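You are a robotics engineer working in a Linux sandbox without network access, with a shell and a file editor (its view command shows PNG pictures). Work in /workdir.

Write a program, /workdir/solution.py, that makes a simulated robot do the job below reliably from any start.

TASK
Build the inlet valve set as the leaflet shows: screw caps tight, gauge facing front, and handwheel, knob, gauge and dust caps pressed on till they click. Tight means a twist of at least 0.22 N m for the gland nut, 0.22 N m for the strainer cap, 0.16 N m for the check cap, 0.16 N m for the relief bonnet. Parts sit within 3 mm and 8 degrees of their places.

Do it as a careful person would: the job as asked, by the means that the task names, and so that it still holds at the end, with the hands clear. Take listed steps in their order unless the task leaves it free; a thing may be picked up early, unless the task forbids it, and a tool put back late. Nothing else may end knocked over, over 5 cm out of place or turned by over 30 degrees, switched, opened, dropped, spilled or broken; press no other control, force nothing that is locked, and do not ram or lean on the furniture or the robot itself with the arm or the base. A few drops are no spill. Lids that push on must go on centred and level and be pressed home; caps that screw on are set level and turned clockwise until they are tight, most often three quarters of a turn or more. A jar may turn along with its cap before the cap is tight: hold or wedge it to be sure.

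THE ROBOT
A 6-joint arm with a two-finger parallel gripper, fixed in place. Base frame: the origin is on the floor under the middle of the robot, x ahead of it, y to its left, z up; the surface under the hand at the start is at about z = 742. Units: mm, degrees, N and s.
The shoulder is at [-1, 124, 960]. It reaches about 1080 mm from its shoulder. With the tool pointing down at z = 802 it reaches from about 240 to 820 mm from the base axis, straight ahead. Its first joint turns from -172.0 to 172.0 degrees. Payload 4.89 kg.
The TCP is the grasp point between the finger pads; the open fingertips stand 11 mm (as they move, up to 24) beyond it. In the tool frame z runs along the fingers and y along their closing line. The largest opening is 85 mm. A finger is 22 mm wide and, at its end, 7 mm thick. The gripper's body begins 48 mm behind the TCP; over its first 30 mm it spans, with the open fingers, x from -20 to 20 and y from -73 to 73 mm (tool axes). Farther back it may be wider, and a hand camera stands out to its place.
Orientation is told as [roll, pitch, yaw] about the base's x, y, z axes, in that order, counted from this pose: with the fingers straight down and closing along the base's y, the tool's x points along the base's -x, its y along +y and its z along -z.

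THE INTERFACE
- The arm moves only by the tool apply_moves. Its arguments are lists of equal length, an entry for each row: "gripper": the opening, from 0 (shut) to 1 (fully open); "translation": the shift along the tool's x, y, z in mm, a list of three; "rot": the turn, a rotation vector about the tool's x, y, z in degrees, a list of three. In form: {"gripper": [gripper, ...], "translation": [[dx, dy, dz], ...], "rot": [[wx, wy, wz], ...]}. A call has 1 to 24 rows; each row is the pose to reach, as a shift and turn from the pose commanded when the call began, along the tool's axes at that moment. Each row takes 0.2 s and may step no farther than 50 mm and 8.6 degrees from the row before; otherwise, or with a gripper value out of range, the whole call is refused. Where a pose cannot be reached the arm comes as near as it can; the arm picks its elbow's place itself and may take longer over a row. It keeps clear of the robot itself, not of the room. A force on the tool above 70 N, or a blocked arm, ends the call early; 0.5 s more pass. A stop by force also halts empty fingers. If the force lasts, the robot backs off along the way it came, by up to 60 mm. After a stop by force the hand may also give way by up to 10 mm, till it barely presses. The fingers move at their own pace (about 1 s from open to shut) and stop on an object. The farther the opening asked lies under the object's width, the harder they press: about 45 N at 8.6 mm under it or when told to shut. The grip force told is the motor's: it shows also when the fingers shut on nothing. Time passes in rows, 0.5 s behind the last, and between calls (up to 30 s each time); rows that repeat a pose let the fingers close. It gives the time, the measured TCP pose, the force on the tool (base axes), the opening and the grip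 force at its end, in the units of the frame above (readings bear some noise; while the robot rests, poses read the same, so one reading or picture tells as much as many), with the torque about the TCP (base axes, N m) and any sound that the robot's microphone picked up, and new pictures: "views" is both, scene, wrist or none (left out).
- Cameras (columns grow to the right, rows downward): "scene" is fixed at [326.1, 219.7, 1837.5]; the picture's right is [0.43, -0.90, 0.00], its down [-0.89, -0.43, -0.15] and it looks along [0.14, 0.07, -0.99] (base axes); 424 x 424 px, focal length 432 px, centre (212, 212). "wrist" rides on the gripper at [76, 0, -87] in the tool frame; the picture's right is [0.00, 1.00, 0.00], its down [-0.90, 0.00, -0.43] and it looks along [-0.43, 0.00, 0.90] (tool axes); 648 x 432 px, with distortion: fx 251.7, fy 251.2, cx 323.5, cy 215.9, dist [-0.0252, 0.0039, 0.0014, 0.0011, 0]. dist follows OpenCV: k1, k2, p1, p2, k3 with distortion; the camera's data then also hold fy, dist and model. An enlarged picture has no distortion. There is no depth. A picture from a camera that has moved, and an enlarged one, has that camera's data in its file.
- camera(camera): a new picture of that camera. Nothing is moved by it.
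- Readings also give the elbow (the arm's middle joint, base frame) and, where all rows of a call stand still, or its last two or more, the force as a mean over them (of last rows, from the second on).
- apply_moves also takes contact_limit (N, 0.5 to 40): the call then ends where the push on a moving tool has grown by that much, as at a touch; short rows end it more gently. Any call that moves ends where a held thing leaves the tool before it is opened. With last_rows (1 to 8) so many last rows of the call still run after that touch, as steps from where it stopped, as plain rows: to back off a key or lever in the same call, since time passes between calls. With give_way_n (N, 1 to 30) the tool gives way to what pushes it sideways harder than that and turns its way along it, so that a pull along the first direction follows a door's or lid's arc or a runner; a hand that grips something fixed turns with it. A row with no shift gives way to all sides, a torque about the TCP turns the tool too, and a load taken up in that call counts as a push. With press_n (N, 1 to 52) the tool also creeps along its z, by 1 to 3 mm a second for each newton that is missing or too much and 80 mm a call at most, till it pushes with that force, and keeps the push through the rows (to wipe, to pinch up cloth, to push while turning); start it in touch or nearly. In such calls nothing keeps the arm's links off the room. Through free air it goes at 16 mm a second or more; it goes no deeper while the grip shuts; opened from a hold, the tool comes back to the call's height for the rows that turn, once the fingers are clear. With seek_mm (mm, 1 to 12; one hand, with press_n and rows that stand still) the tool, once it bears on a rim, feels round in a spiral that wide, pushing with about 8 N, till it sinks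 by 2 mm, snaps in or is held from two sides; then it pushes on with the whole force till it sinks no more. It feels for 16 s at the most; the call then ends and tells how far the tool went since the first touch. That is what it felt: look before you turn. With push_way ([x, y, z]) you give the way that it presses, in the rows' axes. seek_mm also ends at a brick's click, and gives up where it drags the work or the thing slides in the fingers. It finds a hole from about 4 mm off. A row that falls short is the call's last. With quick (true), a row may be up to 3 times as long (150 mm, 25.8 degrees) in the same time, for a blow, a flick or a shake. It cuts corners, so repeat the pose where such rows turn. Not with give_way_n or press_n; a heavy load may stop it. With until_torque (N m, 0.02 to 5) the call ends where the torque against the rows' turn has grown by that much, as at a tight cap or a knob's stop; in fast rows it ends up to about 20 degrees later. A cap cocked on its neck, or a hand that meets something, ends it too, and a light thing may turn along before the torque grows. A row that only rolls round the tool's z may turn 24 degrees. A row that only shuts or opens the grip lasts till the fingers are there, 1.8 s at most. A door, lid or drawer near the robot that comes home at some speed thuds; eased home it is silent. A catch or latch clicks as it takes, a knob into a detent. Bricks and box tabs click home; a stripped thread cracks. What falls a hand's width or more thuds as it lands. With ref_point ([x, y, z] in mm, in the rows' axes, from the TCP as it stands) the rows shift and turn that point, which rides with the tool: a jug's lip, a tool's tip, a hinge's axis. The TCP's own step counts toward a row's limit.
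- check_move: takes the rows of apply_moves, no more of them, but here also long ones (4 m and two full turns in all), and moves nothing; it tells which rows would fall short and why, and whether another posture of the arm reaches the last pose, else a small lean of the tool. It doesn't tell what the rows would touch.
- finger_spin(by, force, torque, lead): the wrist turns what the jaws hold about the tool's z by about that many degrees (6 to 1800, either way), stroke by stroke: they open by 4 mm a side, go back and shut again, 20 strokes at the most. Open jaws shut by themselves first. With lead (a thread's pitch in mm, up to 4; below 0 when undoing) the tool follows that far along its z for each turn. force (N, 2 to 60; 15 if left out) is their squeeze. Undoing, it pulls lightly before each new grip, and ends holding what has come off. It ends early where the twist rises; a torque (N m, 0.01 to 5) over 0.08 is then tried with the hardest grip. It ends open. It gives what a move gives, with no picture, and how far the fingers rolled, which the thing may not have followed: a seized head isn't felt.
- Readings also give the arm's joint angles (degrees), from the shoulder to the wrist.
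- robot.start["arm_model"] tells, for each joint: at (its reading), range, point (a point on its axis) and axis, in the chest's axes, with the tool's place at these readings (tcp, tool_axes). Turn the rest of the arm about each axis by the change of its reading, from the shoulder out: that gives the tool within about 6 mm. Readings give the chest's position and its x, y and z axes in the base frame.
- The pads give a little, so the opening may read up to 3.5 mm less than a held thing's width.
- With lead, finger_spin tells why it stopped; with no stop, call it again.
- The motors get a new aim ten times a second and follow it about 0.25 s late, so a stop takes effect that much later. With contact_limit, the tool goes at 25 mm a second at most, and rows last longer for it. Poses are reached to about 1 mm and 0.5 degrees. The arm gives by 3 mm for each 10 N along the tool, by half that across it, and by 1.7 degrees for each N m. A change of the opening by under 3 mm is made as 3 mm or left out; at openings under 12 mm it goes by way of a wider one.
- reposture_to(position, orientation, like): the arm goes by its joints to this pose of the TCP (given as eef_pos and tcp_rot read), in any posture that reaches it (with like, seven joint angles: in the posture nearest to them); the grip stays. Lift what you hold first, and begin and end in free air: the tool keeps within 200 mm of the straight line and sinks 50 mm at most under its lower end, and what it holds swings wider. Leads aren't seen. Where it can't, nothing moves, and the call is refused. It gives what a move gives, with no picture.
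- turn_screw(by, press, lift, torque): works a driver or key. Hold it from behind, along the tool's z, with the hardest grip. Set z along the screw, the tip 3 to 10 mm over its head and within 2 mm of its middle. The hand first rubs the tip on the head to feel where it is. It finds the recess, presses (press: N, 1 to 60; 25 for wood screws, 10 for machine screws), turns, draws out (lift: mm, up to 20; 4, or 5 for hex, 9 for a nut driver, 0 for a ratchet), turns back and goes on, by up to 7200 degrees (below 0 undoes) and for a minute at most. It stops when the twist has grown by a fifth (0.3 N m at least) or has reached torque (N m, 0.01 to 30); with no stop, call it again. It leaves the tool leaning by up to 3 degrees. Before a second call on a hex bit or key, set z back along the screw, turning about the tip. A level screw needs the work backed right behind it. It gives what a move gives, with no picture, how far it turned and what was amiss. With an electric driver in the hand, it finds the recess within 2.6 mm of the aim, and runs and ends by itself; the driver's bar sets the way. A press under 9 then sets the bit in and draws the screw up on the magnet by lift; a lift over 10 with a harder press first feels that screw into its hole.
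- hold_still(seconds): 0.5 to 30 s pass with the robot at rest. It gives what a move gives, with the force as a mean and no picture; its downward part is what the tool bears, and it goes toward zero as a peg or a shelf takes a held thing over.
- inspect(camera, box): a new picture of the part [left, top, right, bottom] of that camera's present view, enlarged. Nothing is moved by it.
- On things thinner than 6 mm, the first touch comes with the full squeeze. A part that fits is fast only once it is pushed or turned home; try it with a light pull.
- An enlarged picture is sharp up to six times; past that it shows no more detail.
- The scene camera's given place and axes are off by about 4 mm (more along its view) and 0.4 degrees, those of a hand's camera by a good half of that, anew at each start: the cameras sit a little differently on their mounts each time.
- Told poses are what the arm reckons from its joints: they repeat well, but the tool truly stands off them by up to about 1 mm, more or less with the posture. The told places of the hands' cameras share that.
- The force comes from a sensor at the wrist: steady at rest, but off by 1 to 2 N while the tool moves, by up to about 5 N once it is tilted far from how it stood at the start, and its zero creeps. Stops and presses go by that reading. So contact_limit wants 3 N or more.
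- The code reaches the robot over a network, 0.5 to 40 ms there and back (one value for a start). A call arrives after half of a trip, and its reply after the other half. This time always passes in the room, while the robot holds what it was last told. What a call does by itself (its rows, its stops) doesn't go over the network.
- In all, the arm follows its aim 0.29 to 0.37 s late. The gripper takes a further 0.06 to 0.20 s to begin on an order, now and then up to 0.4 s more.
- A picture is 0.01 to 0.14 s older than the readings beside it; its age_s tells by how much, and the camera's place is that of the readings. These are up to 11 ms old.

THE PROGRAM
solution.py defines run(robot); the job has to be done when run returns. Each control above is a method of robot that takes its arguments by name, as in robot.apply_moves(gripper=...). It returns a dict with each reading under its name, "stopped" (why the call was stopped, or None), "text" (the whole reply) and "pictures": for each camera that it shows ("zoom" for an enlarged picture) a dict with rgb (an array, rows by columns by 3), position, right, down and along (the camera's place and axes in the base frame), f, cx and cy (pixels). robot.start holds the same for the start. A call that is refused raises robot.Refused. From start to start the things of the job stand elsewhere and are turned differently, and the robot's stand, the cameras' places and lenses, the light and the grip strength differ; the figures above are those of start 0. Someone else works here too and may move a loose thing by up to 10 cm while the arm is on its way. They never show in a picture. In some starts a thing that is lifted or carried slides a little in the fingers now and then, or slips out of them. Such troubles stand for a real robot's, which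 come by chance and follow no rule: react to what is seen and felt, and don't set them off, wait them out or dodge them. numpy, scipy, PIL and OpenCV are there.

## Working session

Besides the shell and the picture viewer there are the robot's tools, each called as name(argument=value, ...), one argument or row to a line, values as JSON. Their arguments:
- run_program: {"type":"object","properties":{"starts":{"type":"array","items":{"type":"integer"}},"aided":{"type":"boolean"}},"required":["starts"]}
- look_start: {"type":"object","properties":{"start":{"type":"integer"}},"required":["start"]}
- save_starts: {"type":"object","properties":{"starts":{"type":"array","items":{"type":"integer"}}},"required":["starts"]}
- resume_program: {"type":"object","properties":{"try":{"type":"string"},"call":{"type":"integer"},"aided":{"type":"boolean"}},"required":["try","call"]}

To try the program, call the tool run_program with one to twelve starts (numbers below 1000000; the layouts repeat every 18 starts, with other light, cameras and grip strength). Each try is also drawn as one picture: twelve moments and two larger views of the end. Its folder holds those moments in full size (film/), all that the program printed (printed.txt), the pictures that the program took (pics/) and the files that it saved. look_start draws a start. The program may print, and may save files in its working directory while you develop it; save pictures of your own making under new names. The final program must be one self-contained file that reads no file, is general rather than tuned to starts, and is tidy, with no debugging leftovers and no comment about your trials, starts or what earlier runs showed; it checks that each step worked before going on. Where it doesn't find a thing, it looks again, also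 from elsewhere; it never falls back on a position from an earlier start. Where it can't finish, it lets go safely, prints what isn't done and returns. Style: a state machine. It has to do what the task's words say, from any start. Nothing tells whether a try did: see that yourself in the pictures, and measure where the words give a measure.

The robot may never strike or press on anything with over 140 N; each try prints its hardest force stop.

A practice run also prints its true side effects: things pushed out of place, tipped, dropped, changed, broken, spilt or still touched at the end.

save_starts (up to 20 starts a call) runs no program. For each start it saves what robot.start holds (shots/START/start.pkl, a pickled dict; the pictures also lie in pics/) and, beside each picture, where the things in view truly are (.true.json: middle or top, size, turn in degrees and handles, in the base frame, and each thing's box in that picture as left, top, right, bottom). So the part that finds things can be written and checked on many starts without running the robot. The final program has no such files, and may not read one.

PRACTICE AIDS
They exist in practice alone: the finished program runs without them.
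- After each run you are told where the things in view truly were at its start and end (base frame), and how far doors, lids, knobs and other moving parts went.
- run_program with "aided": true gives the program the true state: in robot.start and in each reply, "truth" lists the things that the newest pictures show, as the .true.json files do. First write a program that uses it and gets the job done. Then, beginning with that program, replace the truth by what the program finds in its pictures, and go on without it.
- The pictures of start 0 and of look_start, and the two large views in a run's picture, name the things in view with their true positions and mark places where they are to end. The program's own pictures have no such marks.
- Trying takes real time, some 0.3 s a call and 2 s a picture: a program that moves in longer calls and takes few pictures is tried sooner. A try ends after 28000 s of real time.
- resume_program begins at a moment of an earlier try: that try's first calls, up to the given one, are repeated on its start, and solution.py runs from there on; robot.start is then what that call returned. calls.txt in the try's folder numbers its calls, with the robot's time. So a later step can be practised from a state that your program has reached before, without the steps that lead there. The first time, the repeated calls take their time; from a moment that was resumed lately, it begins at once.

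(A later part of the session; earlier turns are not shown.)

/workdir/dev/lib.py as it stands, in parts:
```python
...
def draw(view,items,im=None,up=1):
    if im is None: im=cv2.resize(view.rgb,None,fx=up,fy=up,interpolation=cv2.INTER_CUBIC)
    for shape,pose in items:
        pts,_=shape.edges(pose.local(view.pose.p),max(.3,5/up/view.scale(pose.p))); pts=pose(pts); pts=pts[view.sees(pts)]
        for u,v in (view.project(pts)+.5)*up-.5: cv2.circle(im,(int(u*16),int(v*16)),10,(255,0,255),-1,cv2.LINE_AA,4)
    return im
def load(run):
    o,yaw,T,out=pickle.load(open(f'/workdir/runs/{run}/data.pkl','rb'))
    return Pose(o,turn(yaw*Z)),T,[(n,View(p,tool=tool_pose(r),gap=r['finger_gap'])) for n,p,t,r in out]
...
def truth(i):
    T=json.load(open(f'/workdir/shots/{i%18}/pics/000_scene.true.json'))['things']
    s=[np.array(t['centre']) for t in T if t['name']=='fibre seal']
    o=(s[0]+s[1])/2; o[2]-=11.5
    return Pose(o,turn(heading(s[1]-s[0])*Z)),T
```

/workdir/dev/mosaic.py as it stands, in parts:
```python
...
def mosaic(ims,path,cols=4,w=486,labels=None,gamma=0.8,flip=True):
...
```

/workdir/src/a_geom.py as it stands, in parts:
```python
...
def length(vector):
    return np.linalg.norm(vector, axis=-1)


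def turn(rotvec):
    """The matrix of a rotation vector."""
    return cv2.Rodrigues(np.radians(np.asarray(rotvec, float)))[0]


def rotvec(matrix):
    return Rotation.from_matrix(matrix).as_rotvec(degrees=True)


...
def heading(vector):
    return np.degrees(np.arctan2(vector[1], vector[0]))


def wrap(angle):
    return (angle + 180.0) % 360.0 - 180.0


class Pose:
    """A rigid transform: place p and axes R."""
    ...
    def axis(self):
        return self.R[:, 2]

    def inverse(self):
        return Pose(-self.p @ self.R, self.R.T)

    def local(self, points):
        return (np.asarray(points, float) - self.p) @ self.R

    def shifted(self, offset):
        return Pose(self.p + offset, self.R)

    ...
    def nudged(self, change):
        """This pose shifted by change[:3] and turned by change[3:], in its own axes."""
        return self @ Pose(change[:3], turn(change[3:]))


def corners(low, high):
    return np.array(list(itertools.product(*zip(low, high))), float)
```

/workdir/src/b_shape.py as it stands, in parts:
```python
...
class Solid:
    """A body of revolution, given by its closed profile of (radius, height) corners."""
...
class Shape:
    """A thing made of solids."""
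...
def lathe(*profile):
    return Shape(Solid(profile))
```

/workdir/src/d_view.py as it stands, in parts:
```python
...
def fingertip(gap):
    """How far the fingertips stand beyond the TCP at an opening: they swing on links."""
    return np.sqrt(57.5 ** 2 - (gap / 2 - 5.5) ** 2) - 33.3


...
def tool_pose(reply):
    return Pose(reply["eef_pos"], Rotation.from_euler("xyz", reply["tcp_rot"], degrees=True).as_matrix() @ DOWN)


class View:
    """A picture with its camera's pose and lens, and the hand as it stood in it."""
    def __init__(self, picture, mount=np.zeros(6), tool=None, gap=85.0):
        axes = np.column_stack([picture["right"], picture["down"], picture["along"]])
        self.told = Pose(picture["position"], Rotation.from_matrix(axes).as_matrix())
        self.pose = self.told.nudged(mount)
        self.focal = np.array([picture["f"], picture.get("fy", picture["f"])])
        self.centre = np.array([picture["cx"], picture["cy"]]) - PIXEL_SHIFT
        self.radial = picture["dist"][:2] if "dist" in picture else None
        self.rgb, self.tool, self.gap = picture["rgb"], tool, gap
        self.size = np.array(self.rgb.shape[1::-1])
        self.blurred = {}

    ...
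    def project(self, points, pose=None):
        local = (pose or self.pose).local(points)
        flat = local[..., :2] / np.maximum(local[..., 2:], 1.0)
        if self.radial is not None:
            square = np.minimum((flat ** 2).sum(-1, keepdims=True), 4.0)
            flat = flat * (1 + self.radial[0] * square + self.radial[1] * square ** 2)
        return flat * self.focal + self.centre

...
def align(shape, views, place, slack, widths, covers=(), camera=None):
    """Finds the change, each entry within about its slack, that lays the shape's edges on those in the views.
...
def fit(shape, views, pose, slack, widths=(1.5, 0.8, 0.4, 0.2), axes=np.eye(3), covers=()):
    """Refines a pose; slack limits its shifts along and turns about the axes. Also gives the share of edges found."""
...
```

View /tmp/a.png

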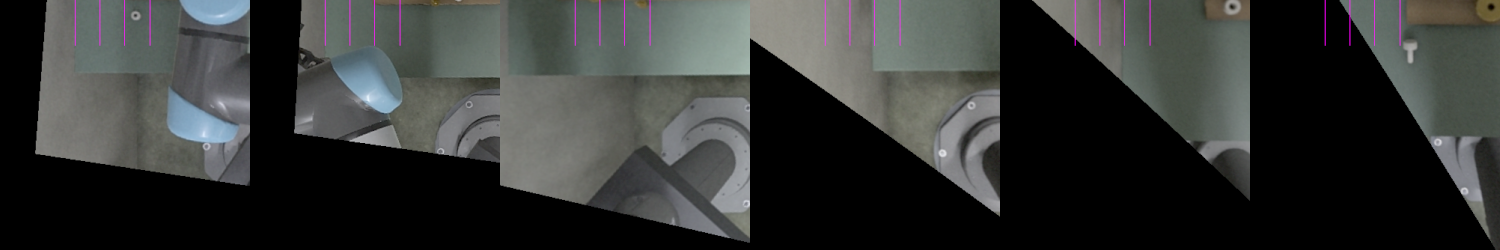

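```bash
cd /workdir; cat > src/c_parts.py <<'E'
# ------------------------------------------------------------------- the kit and the leaflet

PORTS = {name: np.array([66.0 * k, 0, 0]) for k, name in enumerate(("stop", "filter", "check", "relief", "gauge"), -2)}
NIPPLES = {"inlet": np.array([-99.0, -46, 0]), "drain": np.array([99.0, -46, 0])}
SITES = {**PORTS, **NIPPLES}
PORT_TOP = 66.0
PORT = lathe((20.6, 49), (20.1, 50.3), (15.5, 50.3), (16.2, 52.3), (16.2, 64.3), (14.7, 66), (12.2, 66),
             (10.9, 64.5), (10.9, 46))
NIPPLE = lathe((14.3, 34), (14.1, 42.5), (10.3, 42.5), (10.4, 54.5), (8.9, 56), (6.7, 56), (6.7, 42.5))
BODY = Shape(*(Solid((PORT if name in PORTS else NIPPLE).solids[0].profile, Pose(at)) for name, at in SITES.items()))


def tube(inner, outer, height, chamfer):
    return lathe((inner + chamfer, 0), (outer - chamfer, 0), (outer, chamfer), (outer, height - chamfer),
                 (outer - chamfer, height), (inner + chamfer, height), (inner, height - chamfer), (inner, chamfer))


def coil(inner, outer, height):
    return lathe((inner, 0), (outer, 0), (outer, height), (inner, height))


def plunger(height):
    return lathe((0, 0), (9.3, 0), (10.3, 1), (10.3, 10), (4, 10), (4, height - 2), (2.7, height), (0, height))


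SHAPES = dict(
    bush=tube(4.8, 10.2, 16, 1.1),
    basket=lathe((0, 0), (9.3, 0), (10.3, 1), (10.3, 33), (9.3, 34), (8, 34), (8, 2), (0, 2)),
    poppet=plunger(34), piston=plunger(52),
    spindle=lathe((0, 0), (2.8, 0), (4.2, 2), (4.2, 7), (10.2, 7), (10.2, 19), (5, 19), (5, 43), (3.4, 43.5), (3.4, 51), (2.5, 52), (0, 52)),
    seal=lathe((12, 0), (15.2, 0), (15.2, 5), (11.2, 5)),
    cspring=coil(4.7, 6.6, 28), rspring=coil(4.7, 7.7, 33),
    collar=tube(4.6, 9.7, 8, 1),
    nut=lathe((17, 0), (19.6, 0), (19.6, 27.5), (18.6, 28.5), (5.6, 28.5), (5.6, 24), (17, 24)),
    scap=lathe((17, 0), (19.6, 0), (19.6, 22), (14.7, 22), (14.7, 35), (13.7, 37), (0, 37), (0, 34), (12, 34), (12, 19), (17, 19)),
    ccap=lathe((17, 0), (19.6, 0), (19.6, 17), (12.8, 17), (12.8, 36.5), (11.8, 38.5), (0, 38.5), (0, 35), (10, 35), (10, 14), (17, 14)),
    bonnet=lathe((17, 0), (19.6, 0), (19.6, 19), (14.2, 19), (14.2, 52.5), (12.5, 54.5), (3.7, 54.5), (3.7, 62), (2.8, 63), (0, 63), (0, 50), (11, 50), (11, 14), (17, 14)),
    wheel=lathe((4, 0), (20.6, 0), (20.7, 10), (0, 14), (0, 9), (4, 9)),
    knob=lathe((4, 0), (16.6, 0), (16.5, 13), (14.5, 16), (0, 16), (0, 9), (4, 9)),
    gauge=Shape(Solid([(0, 0), (9, 0), (10.3, 1.5), (10.3, 14), (15.2, 14), (15.2, 22), (6, 23), (6, 32), (0, 32)]),
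                Solid([(0, -11), (25, -11), (25, 10), (22.3, 11), (0, 11)], Pose([0, 0, 56], turn(90 * X)))),
    dust=lathe((11, 0), (13.2, 0), (13.2, 17), (12.2, 18), (0, 18), (0, 15), (11, 15)),
)


E
sed -i 's/ - PIXEL_SHIFT/ - 0.5/' src/d_view.py
cat > src/f_arm.py <<'E'
# --------------------------------------------------------------------------------- the robot


class Setback(Exception):
    """Something didn't go as planned; the job recovers and tries again."""


class Arm:
    """Moves the tool to poses in the base frame and keeps the newest readings."""

    WIDEST = 85.0

    def __init__(self, robot):
        self.robot = robot
        self.read(robot.start)
        self.aim = self.pose
        self.opening = min(self.gap, self.WIDEST)

    def read(self, reply):
        self.reply = reply
        self.pose = tool_pose(reply)
        self.gap = reply["finger_gap"]
        self.force = np.array(reply["ft_force"])
        self.torque = np.array(reply["ft_torque"])
        return reply

    def rest(self, seconds=0.5):
        return self.read(self.robot.hold_still(seconds=seconds))

    def rows(self, poses):
        steps = [self.aim.inverse() @ pose for pose in poses]
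        return dict(gripper=[float(self.opening / self.WIDEST)] * len(steps),
                    translation=[step.p.tolist() for step in steps],
                    rot=[rotvec(step.R).tolist() for step in steps])

    def resume(self):
        """Reckons the commanded pose from the measured one and from how far the arm gives."""
        self.aim = self.pose.shifted(self.pose.R @ (-self.force @ self.pose.R * [0.15, 0.15, 0.3]) * (length(self.force) > 3))

    def follow(self, poses, **options):
        """Runs rows of poses; tells why they were stopped, if they were."""
        for first in range(0, len(poses), 24):
            batch = poses[first:first + 24]
            reply = self.read(self.robot.apply_moves(**self.rows(batch), **options))
            self.aim = batch[-1]
            if reply["stopped"] or "press_n" in options:
                self.resume()
            if reply["stopped"]:
                return reply["stopped"]
        return None

    @staticmethod
    def angles(pose):
        """Roll, pitch and yaw, with the yaw on the branch that the wrist joint can reach."""
        roll, pitch, yaw = Rotation.from_matrix(pose.R @ DOWN).as_euler("xyz", degrees=True)
        middle = heading(pose.p) - 10
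        return np.array([roll, pitch, middle + wrap(yaw - middle)])

    def path(self, start, goal, stride):
        """Rows on the straight way between two poses, starting and ending gently."""
        first, last = self.angles(start), self.angles(goal)
        count = int(1.5 * max(length(goal.p - start.p) / stride, np.abs(last - first).sum() / 8.4)) + 1
        shares = np.arange(1, count + 1) / count
        return [Pose(start.p + share * (goal.p - start.p),
                     Rotation.from_euler("xyz", first + share * (last - first), degrees=True).as_matrix() @ DOWN)
                for share in shares ** 2 * (3 - 2 * shares)]

    def move(self, *goals, stride=45, **options):
        """Goes through the goals on straight lines and comes to rest."""
        poses = [pose for start, goal in zip((self.aim, *goals), goals) for pose in self.path(start, goal, stride)]
        stopped = self.follow(poses + [goals[-1]] * 2, **options)
        if stopped:
            raise Setback(f"a move was stopped: {stopped}")
        if length(self.pose.p - self.aim.p) > 3 + 0.35 * length(self.force):
            self.resume()
            raise Setback("a pose is out of reach")

    def slide(self, offset, stride, **options):
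        """Shifts the tool at an even pace; tells why it was stopped, if it was."""
        count = int(np.ceil(length(offset) / stride + 1e-6))
        return self.follow([self.aim.shifted(offset * (k + 1) / count) for k in range(count)], **options)

    def grip(self, opening):
        self.opening = float(np.clip(opening, 0, self.WIDEST))
        return self.follow([self.aim] * 3)


class Eye:
    """The wrist camera."""

    def __init__(self, arm):
        self.arm = arm
        self.mount = np.zeros(6)
        self.wide = View(arm.robot.start["pictures"]["wrist"])
        self.on_tool = arm.pose.inverse() @ self.wide.told

    def view(self, picture):
        return View(picture, self.mount, self.arm.pose, self.arm.gap)

    def glance(self):
        return self.view(self.arm.robot.camera(camera="wrist")["pictures"]["wrist"])

    def zoom(self, points):
        """An enlarged view that holds the points."""
        pixels = self.wide.project(points, self.arm.pose @ self.on_tool.nudged(self.mount))
        low, high = np.clip([pixels.min(0), pixels.max(0)], 0, self.wide.size)
        half = np.maximum((high - low) / 2, 34)
        centre = np.clip((low + high) / 2, half, self.wide.size - half)
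        box = np.round(np.concatenate([centre - half, centre + half])).astype(int).tolist()
        return self.view(self.arm.robot.inspect(camera="wrist", box=box)["pictures"]["zoom"])

    def close_up(self, shape, pose, margin):
        return self.zoom((pose(shape.skin[::3])[:, None] + margin * np.vstack([np.eye(3), -np.eye(3)])).reshape(-1, 3))


E
cat > dev/proxy.py <<'E'


import pickle as _pickle, time as _time
class _Proxy:
    def __init__(s,robot):
        s._r=robot; s.start=robot.start; s.Refused=robot.Refused; s.n=0; s.log=[]; s.truth={}; s.verbose=False; s.pics={}
        s._note(robot.start); s.last=robot.start
    def _note(s,o):
        names={t['name'] for t in o.get('truth') or []}
        for n in names: s.truth[n]=[t for t in o['truth'] if t['name']==n]
    def __getattr__(s,name):
        def call(**kw):
            s.n+=1
            o=getattr(s._r,name)(**kw); s._note(o)
            if 'eef_pos' in o: s.last=o
            opts={k:v for k,v in kw.items() if k not in('gripper','translation','rot')}
            s.log.append((s.n,name,opts,{k:v for k,v in {**s.last,**o}.items() if k!='pictures'}))
            if s.verbose and 'eef_pos' in o:
                std=('time','eef_pos','tcp_rot','ft_force','ft_torque','finger_gap','grasp_force','joint angles','elbow','chest position','chest axes','text','pictures','truth',"joints allow a turn about the tool's z of")
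                print('   #',s.n,name[:5],opts or '',o['eef_pos'],o['tcp_rot'][2],'F',o['ft_force'],'Tz',o['ft_torque'][2],'gap',o['finger_gap'],o['grasp_force'],{k:v for k,v in o.items() if k not in std and v is not None} or '')
            return o
        return call
    def dump(s,extra=None): _pickle.dump((s.log,extra),open('log.pkl','wb'))
E
cat > dev/exp1.py <<'E'
NAMES=dict(bush='seat bush',basket='strainer basket',poppet='check poppet',piston='relief piston',spindle='tap spindle',cspring='check spring',rspring='relief spring',collar='spring collar',nut='gland nut',scap='strainer cap',ccap='check cap',bonnet='relief bonnet',wheel='tap handwheel',knob='test knob')
def run(robot):
    r=_Proxy(robot); notes=[]
    try: go(r,notes)
    finally: r.dump(notes)
def go(r,notes):
    T=r.start['truth']; s=[np.array(t['centre']) for t in T if t['name']=='fibre seal']
    B=Pose((s[0]+s[1])/2-11.5*Z,turn(heading(s[1]-s[0])*Z))
    arm=Arm(r); eye=Eye(arm)
    att=lambda yaw,tilt=0: B.R@turn((90+yaw)*Z)@turn(-tilt*Y)@DOWN
    body=B@Pose([0,155,0]); views=[]
    for px,dy,tilt,h in((0,0,0,150),(-100,0,0,70),(0,-85,0,70),(0,0,0,60),(0,85,0,70),(100,0,0,70)):
        R=att(dy,tilt); c=body([px,0,66]); arm.move(Pose(c-R[:,2]*h-R[:,0]*20,R)); w=160 if h==150 else 55 if px else 40
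        views.append(eye.zoom(body(corners([px-w,-65 if px else -40,66],[px+w,25,66]))))
    ch,sh=align(BODY,views,lambda c:body.nudged(c[:6]),[5,5,5,0,0,1,3,3,3,.3,.3,.3],(3,2,1.5,.8,.4,.2),camera=lambda c,v:v.told.nudged(c[6:]))
    print('cal',np.round(ch,2),sh); body=body.nudged(ch[:6]); eye.mount=ch[6:]
    r.verbose=True
    for g in (0,24):
        arm.opening=g
        arm.move(Pose(body([0 if g else 13.5,0,66+24+10]),att(0)))
        arm.slide(-20*Z,1,contact_limit=4); arm.rest()
        dz=arm.pose.p[2]-fingertip(arm.gap)-body([0,0,66])[2]; print('touch dz',dz, 'vs truth',arm.pose.p[2]-66-B.p[2])
        arm.move(arm.aim.shifted(20*Z))
    body=body.shifted(dz*Z); eye.mount[:3]+=eye.on_tool.R.T@(-dz*Z)
    print('mount',eye.mount.tolist(),'body',body.p.tolist(),heading(body.R[:,0]))
    def travel(goal):
        z=max(B.p[2]+190,goal.p[2]); up=lambda p:Pose([*p.p[:2],z],p.R)
        arm.move(up(arm.aim),up(goal),goal)
    def note(kind,n,v,pose): notes.append((kind,n,r.n,eye.mount.copy(),pose.p,pose.R))
    for n,site,tip,width,seat in [('bush','stop',10,20.4,50),('basket','filter',23,20.6,46),('poppet','check',22,8,46),('piston','relief',32,8,46),('spindle','stop',28,10,50),
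            ('seal','filter',0.8,30.4,66),('seal','gauge',0.8,30.4,66),('cspring','check',14,13,56),('rspring','relief',16,15.4,56),('collar','relief',1.5,19.4,89)]:
        S=SHAPES[n]; print('==',n); r.verbose=False
        c=s[site=='gauge'] if n=='seal' else np.array([t for t in T if t['name']==NAMES[n]][0]['centre'])
        if n!='seal': c=np.array(r.truth[NAMES[n]][0]['centre'])
        pose=Pose(c-S.middle); R=att(0 if n not in('spindle','poppet') else 60)
        arm.opening=width+14
        travel(Pose(pose.p+(S.height+24+35)*Z,R))
        v=eye.close_up(S,pose,8); p2,sh=fit(S,[v],pose,[5,5,.5,0,0,0]); print('seen',np.round(p2.p-pose.p,2),round(sh,2)); pose=p2; note('table',n,v,pose)
        r.verbose=True
        arm.move(Pose(pose.p+(tip+fingertip(width))*Z,R),stride=15); arm.grip(width-5)
        held=arm.pose.inverse()@pose
        arm.move(arm.aim.shifted(40*Z),stride=15); r.verbose=False
        target=body@Pose(SITES[site]); top=98 if n in('rspring','collar') else 80
        travel(Pose(target.p+(top+12+held.p[2])*Z,att(0)))
        v=eye.close_up(S,arm.pose@held,5); p2,sh=fit(S,[v],arm.pose@held,[2,.5,.7,.5,4,0],axes=arm.pose.R); note('hand',n,v,p2)
        h2=arm.pose.inverse()@p2; print('held',np.round(held.p,2),np.round(h2.p,2),np.round(np.degrees(h2.axis[:2]),1),round(sh,2)); held=h2
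        v=eye.zoom(target(corners([-22,-22,50],[22,22,66]))); t2,sh=fit(PORT,[v],target,[2,2,0,0,0,0],(.8,.4,.2),covers=[(S,p2)]); print('port',np.round(t2.p-target.p,2),round(sh,2)); note('port',site,v,t2)
        r.verbose=True
        d=t2.p-p2.p; arm.move(arm.aim.shifted([d[0],d[1],0]))
        low=max(seat-4,66.5-tip-2)
        arm.slide((d[2]+low)*Z,1.5,contact_limit=4); arm.rest()
        print('depth',np.round(t2.local((arm.pose@held).p),2))
        arm.move(arm.pose.shifted(.3*Z)); arm.grip(width+10); r.verbose=False
        arm.move(Pose(target.p+(top+24+25)*Z,att(0)))
        v=eye.zoom(target(corners([-22,-22,50],[22,22,top]))); note('after',n,v,t2)
        print('true',[(np.round(t2.local(t['centre'])-S.middle,1),t['tilt']) for t in r.truth[NAMES.get(n,'fibre seal')]])
    arm.move(Pose(B([0,0,200]),att(0))); r.apply_moves(**arm.rows([arm.aim]),views='both'); print(r.n)
E
cat src/*.py dev/proxy.py dev/exp1.py > solution.py
```

```text
(no output)
```

run_program(
  starts=[1],
  aided=true,
)

```text
start 1: the program ran to its end; ended at 313 s after 178 calls; force stops 0; side effects: none; picture: runs/007_start1/film.png
truly, at the start (base frame, mm): seat bush middle [492.0, 191.0, 753.0], turned -60.0 degrees; tap spindle middle [451.0, 299.0, 771.0], turned 68.0 degrees; strainer basket middle [463.0, 362.0, 762.0], turned -48.0 degrees; fibre seal middle [505.0, 282.0, 757.0], turned -53.0 degrees; fibre seal middle [624.0, 122.0, 757.0], turned -53.0 degrees; check poppet middle [458.0, 254.0, 762.0], turned -116.0 degrees; check spring middle [654.0, 473.0, 759.0], turned -77.0 degrees; relief piston middle [593.0, 158.0, 771.0], turned -129.0 degrees; relief spring middle [553.0, 124.0, 762.0], turned -80.0 degrees; spring collar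 middle [807.0, 127.0, 758.0], turned -53.0 degrees; gland nut middle [319.0, 465.0, 759.0], turned -95.0 degrees; tap handwheel middle [478.0, 568.0, 752.0], turned -53.0 degrees; strainer cap middle [520.0, 512.0, 764.0], turned -53.0 degrees; check cap middle [539.0, 219.0, 764.0], turned -130.0 degrees; relief bonnet middle [596.0, -139.0, 751.0], turned -70.0 degrees; test knob middle [771.0, -74.0, 753.0], turned -53.0 degrees
truly, at the end (base frame, mm): tap spindle middle [609.0, 400.0, 827.0], turned 5.0 degrees; strainer basket middle [649.0, 347.0, 810.0], turned -54.0 degrees; fibre seal middle [650.0, 348.0, 828.0], turned -53.0 degrees; fibre seal middle [768.0, 190.0, 814.0], turned -53.0 degrees; check poppet middle [689.0, 295.0, 810.0], turned -176.0 degrees; check spring middle [688.0, 295.0, 817.0], turned -77.0 degrees; relief piston middle [728.0, 242.0, 819.0], turned -129.0 degrees; relief spring middle [727.0, 243.0, 819.0], turned -80.0 degrees; spring collar middle [728.0, 242.0, 840.0], turned -54.0 degrees; gland nut middle [319.0, 465.0, 759.0], turned -95.0 degrees; tap handwheel middle [478.0, 568.0, 752.0], turned -53.0 degrees; strainer cap middle [520.0, 512.0, 764.0], turned -53.0 degrees; check cap middle [539.0, 219.0, 764.0], turned -130.0 degrees; relief bonnet middle [596.0, -139.0, 751.0], turned -70.0 degrees; test knob middle [771.0, -74.0, 753.0], turned -53.0 degrees; pressure gauge middle [891.0, 15.0, 788.0], turned -53.0 degrees
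9 {'mean force': [0.03, 0.07, 0.07]}
   # 155 apply {'contact_limit': 4} [726.5, 241.8, 860.4] 36.7 F [0.0, -0.2, 0.4] Tz 0.03 gap 16.5 51.3 
   # 156 apply {'contact_limit': 4} [727.2, 241.9, 844.2] 36.7 F [0.1, 0.1, 1.2] Tz 0.0 gap 16.5 51.3 {'stopped': "stopped in row 14: the force on the tool changed by as much as was asked; the commanded pose now lies on the row's line, as far along as the tool got", 'stopped in row 14': "the force on the tool changed by as much as was asked; the commanded pose now lies on the row's line, as far along as the tool got"}
   # 157 hold_ {'seconds': 0.5} [727.1, 241.9, 844.2] 36.7 F [-0.2, -0.2, 1.1] Tz 0.0 gap 16.5 51.9 {'mean force': [-0.06, 0.11, 1.02]}
depth [-4.900e-01  5.000e-02  5.799e+01]
   # 158 apply  [727.1, 241.9, 844.2] 36.7 F [-0.4, -0.1, 1.2] Tz 0.0 gap 16.5 52.1 {'mean force': [-0.26, 0.11, 0.95]}
   # 159 apply  [727.1, 241.9, 844.2] 36.7 F [-0.2, 0.3, 0.3] Tz 0.01 gap 25.1 0.1 {'mean force': [-0.21, 0.13, 0.55]}
true [(array([-1.8, -0.3, 58. ]), 0)]
== collar
seen [0.12 0.14 0.04] 0.34
   # 164 apply  [806.3, 126.5, 779.2] 36.2 F [-0.3, 0.0, 0.3] Tz 0.02 gap 33.3 0.1 {'mean force': [-0.41, 0.14, 0.28]}
   # 165 apply  [806.3, 126.5, 779.3] 36.2 F [-0.6, 0.2, 0.3] Tz 0.01 gap 18.8 30.0 {'mean force': [-0.44, 0.2, 0.44]}
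   # 166 apply  [806.4, 126.5, 819.4] 36.2 F [0.1, 0.1, -0.5] Tz 0.0 gap 18.8 30.1 {'mean force': [-0.28, 0.18, -0.44]}
held [-1.04  0.03 25.26] [-1.72  0.11 25.01] [ 3.3 -0. ] 0.44
port [0.05 0.06 0.  ] 0.54
   # 170 apply  [727.3, 240.7, 880.0] 36.2 F [-0.4, 0.0, 0.2] Tz 0.01 gap 18.8 29.5 {'mean force': [-0.3, 0.32, 0.07]}
   # 171 apply {'contact_limit': 4} [727.5, 240.8, 861.0] 36.2 F [-0.2, 0.1, 1.7] Tz 0.01 gap 18.8 29.5 {'stopped': "stopped in row 17: the force on the tool changed by as much as was asked; the commanded pose now lies on the row's line, as far along as the tool got", 'stopped in row 17': "the force on the tool changed by as much as was asked; the commanded pose now lies on the row's line, as far along as the tool got"}
   # 172 hold_ {'seconds': 0.5} [727.4, 240.8, 861.0] 36.2 F [-0.1, -0.2, 1.4] Tz 0.01 gap 18.8 29.6 {'mean force': [-0.21, 0.03, 1.2]}
depth [-2.000e-02  4.200e-01  9.052e+01]
   # 173 apply  [726.7, 240.6, 861.2] 36.2 F [0.1, 0.0, 0.3] Tz 0.0 gap 18.8 29.9 {'mean force': [-0.24, 0.06, 0.46]}
   # 174 apply  [726.8, 240.6, 861.2] 36.2 F [0.0, 0.2, 0.2] Tz 0.01 gap 29.0 0.0 {'mean force': [-0.24, 0.13, 0.35]}
true [(array([-0.5, -0.1, 90.5]), 0)]
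178
```

```bash
cd /workdir; d=$(ls -d runs/*|tail -1); cut -c1-330 $d/printed.txt | head -48; echo ...; tail -n +49 $d/printed.txt | grep -v '^   #'
```

```text
cal [ 0.02 -0.02  1.4   0.    0.    0.09 -2.57  1.98  0.01  0.08 -0.03  0.21] 0.5585516550358108
   # 13 apply  [696.8, 283.5, 847.1] 36.7 F [0.2, -0.5, 0.0] Tz 0.01 gap 0.0 41.9 {'mean force': [0.0, -0.14, -0.15]}
   # 14 apply {'contact_limit': 4} [697.0, 283.5, 835.3] 36.7 F [0.8, 0.0, 0.6] Tz 0.0 gap 0.0 42.0 {'stopped': "stopped in row 16: the force on the tool changed by as much as was asked; the commanded pose now lies on the row's line, as far along as the tool got", 'stopped in row 16': "the force on the tool changed by as much as
   # 15 hold_ {'seconds': 0.5} [696.9, 283.5, 835.3] 36.7 F [0.2, -0.1, 0.1] Tz 0.02 gap 0.0 41.2 {'mean force': [0.12, 0.02, 0.37]}
touch dz -1.53756955591723 vs truth 23.799999999999955
   # 16 apply  [696.9, 283.4, 855.1] 36.7 F [-0.2, -0.1, -0.7] Tz 0.0 gap 0.0 41.9 {'mean force': [-0.25, 0.05, -0.53]}
   # 17 apply  [688.8, 294.3, 846.8] 36.7 F [0.1, 0.0, 0.4] Tz 0.0 gap 24.1 0.1 {'mean force': [0.37, 0.15, 0.15]}
   # 18 apply {'contact_limit': 4} [689.0, 294.6, 835.3] 36.7 F [0.3, 0.1, 1.1] Tz 0.03 gap 24.1 0.1 {'stopped': "stopped in row 15: the force on the tool changed by as much as was asked; the commanded pose now lies on the row's line, as far along as the tool got", 'stopped in row 15': "the force on the tool changed by as much a
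   # 19 hold_ {'seconds': 0.5} [689.0, 294.6, 835.3] 36.7 F [0.4, 0.1, 0.6] Tz 0.02 gap 24.1 0.1 {'mean force': [0.28, 0.14, 0.85]}
touch dz -1.4269340966023947 vs truth 23.799999999999955
   # 20 apply  [688.6, 294.4, 855.0] 36.7 F [0.0, -0.1, -0.6] Tz 0.0 gap 24.1 0.1 {'mean force': [-0.12, -0.14, -0.55]}
mount [-2.570941605583271, 1.3699742005382234, 1.3025992193608653, 0.08441939951732502, -0.02695430982012034, 0.2055682969716033] body [688.8726859297406, 294.47213160734157, 745.474283374298] -53.26781798864951
== bush
seen [-0.54 -0.38  0.47] 0.6
   # 23 apply  [491.5, 190.7, 778.5] 36.7 F [-0.4, 0.2, 0.4] Tz 0.02 gap 34.6 0.0 {'mean force': [0.0, 0.33, 0.29]}
   # 24 apply  [491.5, 190.7, 778.6] 36.7 F [-0.3, 0.3, 0.5] Tz 0.01 gap 20.5 30.0 {'mean force': [-0.05, 0.31, 0.38]}
   # 25 apply  [491.0, 190.8, 818.6] 36.7 F [-0.2, -0.2, -0.5] Tz 0.01 gap 20.5 30.6 {'mean force': [0.01, -0.07, -0.56]}
held [ 0.2  -0.04 33.13] [ 0.17  0.2  32.58] [-0.6 -0. ] 0.62
port [0.05 0.27 0.  ] 0.6
   # 29 apply  [609.9, 400.3, 869.9] 36.7 F [-0.1, -0.1, 0.1] Tz 0.02 gap 20.5 29.9 {'mean force': [-0.02, -0.11, 0.28]}
   # 30 apply {'contact_limit': 4} [610.4, 400.3, 835.6] 36.7 F [-0.5, -0.3, 3.8] Tz 0.02 gap 20.5 30.0 
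   # 31 apply {'contact_limit': 4} [610.4, 400.3, 835.6] 36.7 F [-1.4, -0.9, 7.1] Tz 0.02 gap 20.5 29.9 
   # 32 hold_ {'seconds': 0.5} [610.4, 400.3, 835.6] 36.7 F [-1.4, -0.4, 7.0] Tz 0.04 gap 20.5 29.5 {'mean force': [-1.55, -0.79, 7.06]}
depth [ 0.24  0.15 57.55]
   # 33 apply  [610.2, 400.2, 835.7] 36.7 F [-0.7, -0.4, 0.6] Tz 0.02 gap 20.5 30.3 {'mean force': [-0.69, -0.4, 1.11]}
   # 34 apply  [610.2, 400.2, 835.7] 36.7 F [-0.2, 0.1, 0.5] Tz 0.03 gap 30.0 0.1 {'mean force': [-0.19, -0.15, 0.28]}
true [(array([ 0.4, -0.3, 47.5]), 0)]
== basket
seen [0.77 0.2  0.1 ] 0.6
   # 39 apply  [463.5, 362.6, 791.0] 36.7 F [0.0, 0.4, 0.1] Tz 0.02 gap 35.3 0.1 {'mean force': [-0.08, 0.27, 0.13]}
   # 40 apply  [463.5, 362.6, 791.0] 36.7 F [0.0, 0.1, 0.2] Tz 0.02 gap 18.8 25.1 {'mean force': [-0.03, 0.25, 0.25]}
   # 41 apply  [463.8, 363.0, 830.3] 36.7 F [0.2, 0.2, -0.3] Tz 0.0 gap 18.8 25.0 {'mean force': [-0.19, 0.11, -0.33]}
held [ 0.1  -0.48 45.9 ] [-0.46  0.08 45.68] [-1.2  0.2] 0.67
port [-0.14 -0.09  0.  ] 0.57
   # 45 apply  [649.3, 346.8, 883.0] 36.7 F [-0.3, 0.1, 0.5] Tz 0.01 gap 18.8 24.7 {'mean force': [-0.19, 0.15, 0.43]}
   # 46 apply {'contact_limit': 4} [649.0, 346.9, 847.4] 36.7 F [0.7, 0.8, 0.3] Tz 0.03 gap 18.8 24.9 
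   # 47 apply {'contact_limit': 4} [649.3, 346.8, 838.9] 36.7 F [-0.1, -0.1, 0.8] Tz 0.01 gap 18.8 25.1 {'stopped': "stopped in row 9: the force on the tool changed by as much as was asked; the commanded pose now lies on the row's line, as far along as the tool got", 'stopped in row 9': "the force on the tool changed by as much 
   # 48 hold_ {'seconds': 0.5} [649.3, 346.8, 838.9] 36.7 F [-0.1, -0.1, 0.3] Tz 0.02 gap 18.8 25.3 {'mean force': [0.03, 0.14, 0.58]}
depth [ 0.33  0.28 47.75]
   # 49 apply  [649.3, 346.8, 838.9] 36.7 F [0.0, -0.2, -0.1] Tz 0.02 gap 18.8 24.9 {'mean force': [-0.09, 0.02, 0.4]}
   # 50 apply  [649.3, 346.8, 838.9] 36.7 F [0.0, 0.1, 0.3] Tz 0.01 gap 30.4 0.0 {'mean force': [-0.08, 0.02, 0.4]}
true [(array([ 0.1, -0.4, 47.5]), 0)]
== poppet
seen [ 0.43 -0.11  0.16] 0.53
   # 55 apply  [457.6, 255.2, 790.4] 96.4 F [-0.2, 0.3, -0.1] Tz 0.02 gap 22.4 0.0 {'mean force': [0.02, 0.22, 0.23]}
   # 56 apply  [457.6, 255.2, 790.4] 96.4 F [0.0, 0.0, 0.2] Tz 0.02 gap 7.9 44.5 {'mean force': [-0.06, 0.27, 0.33]}
   # 57 apply  [457.4, 255.7, 830.5] 96.4 F [-0.2, 0.1, -0.7] Tz 0.0 gap 7.9 43.7 {'mean force': [-0.2, -0.08, -0.42]}
held [ 1.16 -0.6  45.25] [ 1.56 -0.   45.13] [ 0.8 -0.1] 0.46
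...
port [-0.03  0.06  0.  ] 0.58
depth [ 0.25  0.3  47.8 ]
true [(array([-0.3,  0.4, 47.5]), 0)]
== piston
seen [ 0.53  0.31 -0.01] 0.62
held [-0.45  0.06 55.61] [-0.38 -0.15 55.4 ] [0.  0.1] 0.49
port [ 0.23 -0.26  0.  ] 0.55
depth [ 0.07  0.22 47.93]
true [(array([-0.9, -0.1, 47.5]), 0)]
== spindle
seen [-0.05  0.5   0.06] 0.48
held [-0.68 -0.12 52.14] [-0.36  0.1  52.27] [ 2.6 -0. ] 0.62
port [0.   0.01 0.  ] 0.56
depth [ 0.24 -0.8  57.76]
true [(array([-0.3, -0.9, 55.5]), 0)]
== seal
seen [-0.69 -0.73  0.02] 0.34
held [ 0.57  0.39 24.78] [ 0.48  0.18 24.75] [-1.1 -0.1] 0.46
port [-0.01 -0.01  0.  ] 0.55
depth [ 0.42 -0.42 80.38]
true [(array([-0.2,  0.9, 80. ]), 0), (array([ 165.4, -155.1,    9. ]), 0)]
== seal
seen [-0.16 -1.12  0.07] 0.36
held [ 0.4  -0.6  24.43] [ 0.41 -0.06 24.28] [-0.3  0.1] 0.41
port [-0.06 -0.16  0.  ] 0.57
depth [-0.38  0.47 66.34]
true [(array([-198.2,    1. ,   80. ]), 0), (array([-1. ,  1.1, 66. ]), 0)]
== cspring
seen [-0.14  0.01  0.08] 0.66
held [ 0.47  0.11 37.72] [-0.12  0.35 37.64] [ 2.7 -0.1] 0.57
port [-0.01 -0.22  0.  ] 0.52
depth [-0.47 -0.12 57.29]
true [(array([-1.1, -0.2, 57.5]), 0)]
== rspring
seen [-0.66  0.19 -0.06] 0.41
held [-0.24 -0.57 40.76] [-0.91 -0.35 40.74] [2.5 0.1] 0.45
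port [-0.05  0.16  0.  ] 0.54
depth [-4.900e-01  5.000e-02  5.799e+01]
true [(array([-1.8, -0.3, 58. ]), 0)]
== collar
seen [0.12 0.14 0.04] 0.34
held [-1.04  0.03 25.26] [-1.72  0.11 25.01] [ 3.3 -0. ] 0.44
port [0.05 0.06 0.  ] 0.54
depth [-2.000e-02  4.200e-01  9.052e+01]
true [(array([-0.5, -0.1, 90.5]), 0)]
178
```

```bash
cd /workdir; cat >> dev/lib.py <<'E'
class Run:
    def __init__(s,name):
        s.d=f'/workdir/runs/{name}'; s.log,s.notes=pickle.load(open(s.d+'/log.pkl','rb')); s.by={l[0]:l for l in s.log}
    def view(s,n,mount=np.zeros(6)):
        f=[x for x in glob.glob(f'{s.d}/pics/{n:03d}_*.json') if 'scene' not in x and 'true' not in x][0]; p=json.load(open(f)); p['rgb']=cv2.imread(f[:-4]+'png')[...,::-1].copy()
        r=s.by[n][3]; return View(p,np.array(mount),tool_pose(r),r['finger_gap'])
E
cat > /tmp/c.py <<'E'
from dev.lib import *
r=Run('007_start1'); ims=[]
for kind in('hand','after'):
  for k,n,c,m,p,R in r.notes:
    if k==kind:
        v=r.view(c,m); ims.append((draw(v,[(SHAPES[n],Pose(p,R))]) if k=='hand' else v.rgb)[:,106:542])
mosaic(ims,'/tmp/a.png',5,380)
E
./py /tmp/c.py
```

```text
Traceback (most recent call last):
  File "/tmp/c.py", line 6, in <module>
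    v=r.view(c,m); ims.append((draw(v,[(SHAPES[n],Pose(p,R))]) if k=='hand' else v.rgb)[:,106:542])
  File "/workdir/dev/lib.py", line 45, in view
    f=[x for x in glob.glob(f'{s.d}/pics/{n:03d}_*.json') if 'scene' not in x and 'true' not in x][0]; p=json.load(open(f)); p['rgb']=cv2.imread(f[:-4]+'png')[...,::-1].copy()
      ~~~~~~~~~~~~~~~~~~~~~~~~~~~~~~~~~~~~~~~~~~~~~~~~~~~~~~~~~~~~~~~~~~~~~~~~~~~~~~~~~~~~~~~~~~~~^^^
IndexError: list index out of range
```

View /tmp/a.png

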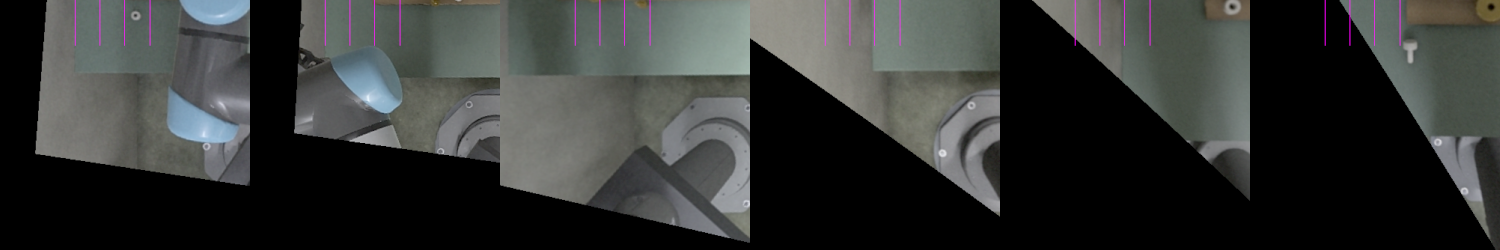

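```bash
cd /workdir; rm /tmp/a.png; ls runs/007_start1/pics | grep png | tr '\n' ' '; cat runs/007_start1/pics/027_zoom.json
```

```text
000_scene.png 000_wrist.png 002_zoom.png 004_zoom.png 007_zoom.png 009_zoom.png 012_zoom.png 014_zoom.png 028_zoom.png 034_zoom.png 035_zoom.png 046_zoom.png 048_zoom.png 055_zoom.png 056_zoom.png 066_zoom.png 069_zoom.png 075_zoom.png 076_zoom.png 086_zoom.png 089_zoom.png 095_zoom.png 096_zoom.png 105_zoom.png 108_zoom.png 114_zoom.png 115_zoom.png 123_zoom.png 125_zoom.png 131_zoom.png 132_zoom.png 140_zoom.png 142_zoom.png 148_zoom.png 149_zoom.png 157_zoom.png 159_zoom.png 165_zoom.png 166_zoom.png 175_zoom.png 177_zoom.png 183_zoom.png 184_zoom.png 193_zoom.png 195_zoom.png 201_zoom.png 202_zoom.png 209_zoom.png 211_scene.png 211_wrist.png cat: runs/007_start1/pics/027_zoom.json: No such file or directory
```

```bash
cd /workdir; sed -n 4,9p runs/007_start1/calls.txt; python3 - <<'E'
s=open('dev/lib.py').read()
a=s.index("        f=[x for x in glob"); b=s.index("p=json.load(open(f)); p['rgb']")
s=s[:a]+"        kind=s.by[n][1]; fs=sorted(glob.glob(f'{s.d}/pics/*_%s.json'%('zoom' if kind=='inspect' else 'wrist')),key=lambda x:int(x.split('/')[-1].split('_')[0]))[kind!='inspect':]\n        f=fs[[l[0] for l in s.log if l[1]==kind and l[2]['camera']=='wrist'].index(n)]; "+s[b:]
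open('dev/lib.py','w').write(s)
E
./py /tmp/c.py
```

```text
4 4.9 s inspect
5 9.2 s apply_moves
6 9.2 s inspect
7 13.5 s apply_moves
8 13.6 s inspect
9 17.9 s apply_moves
```

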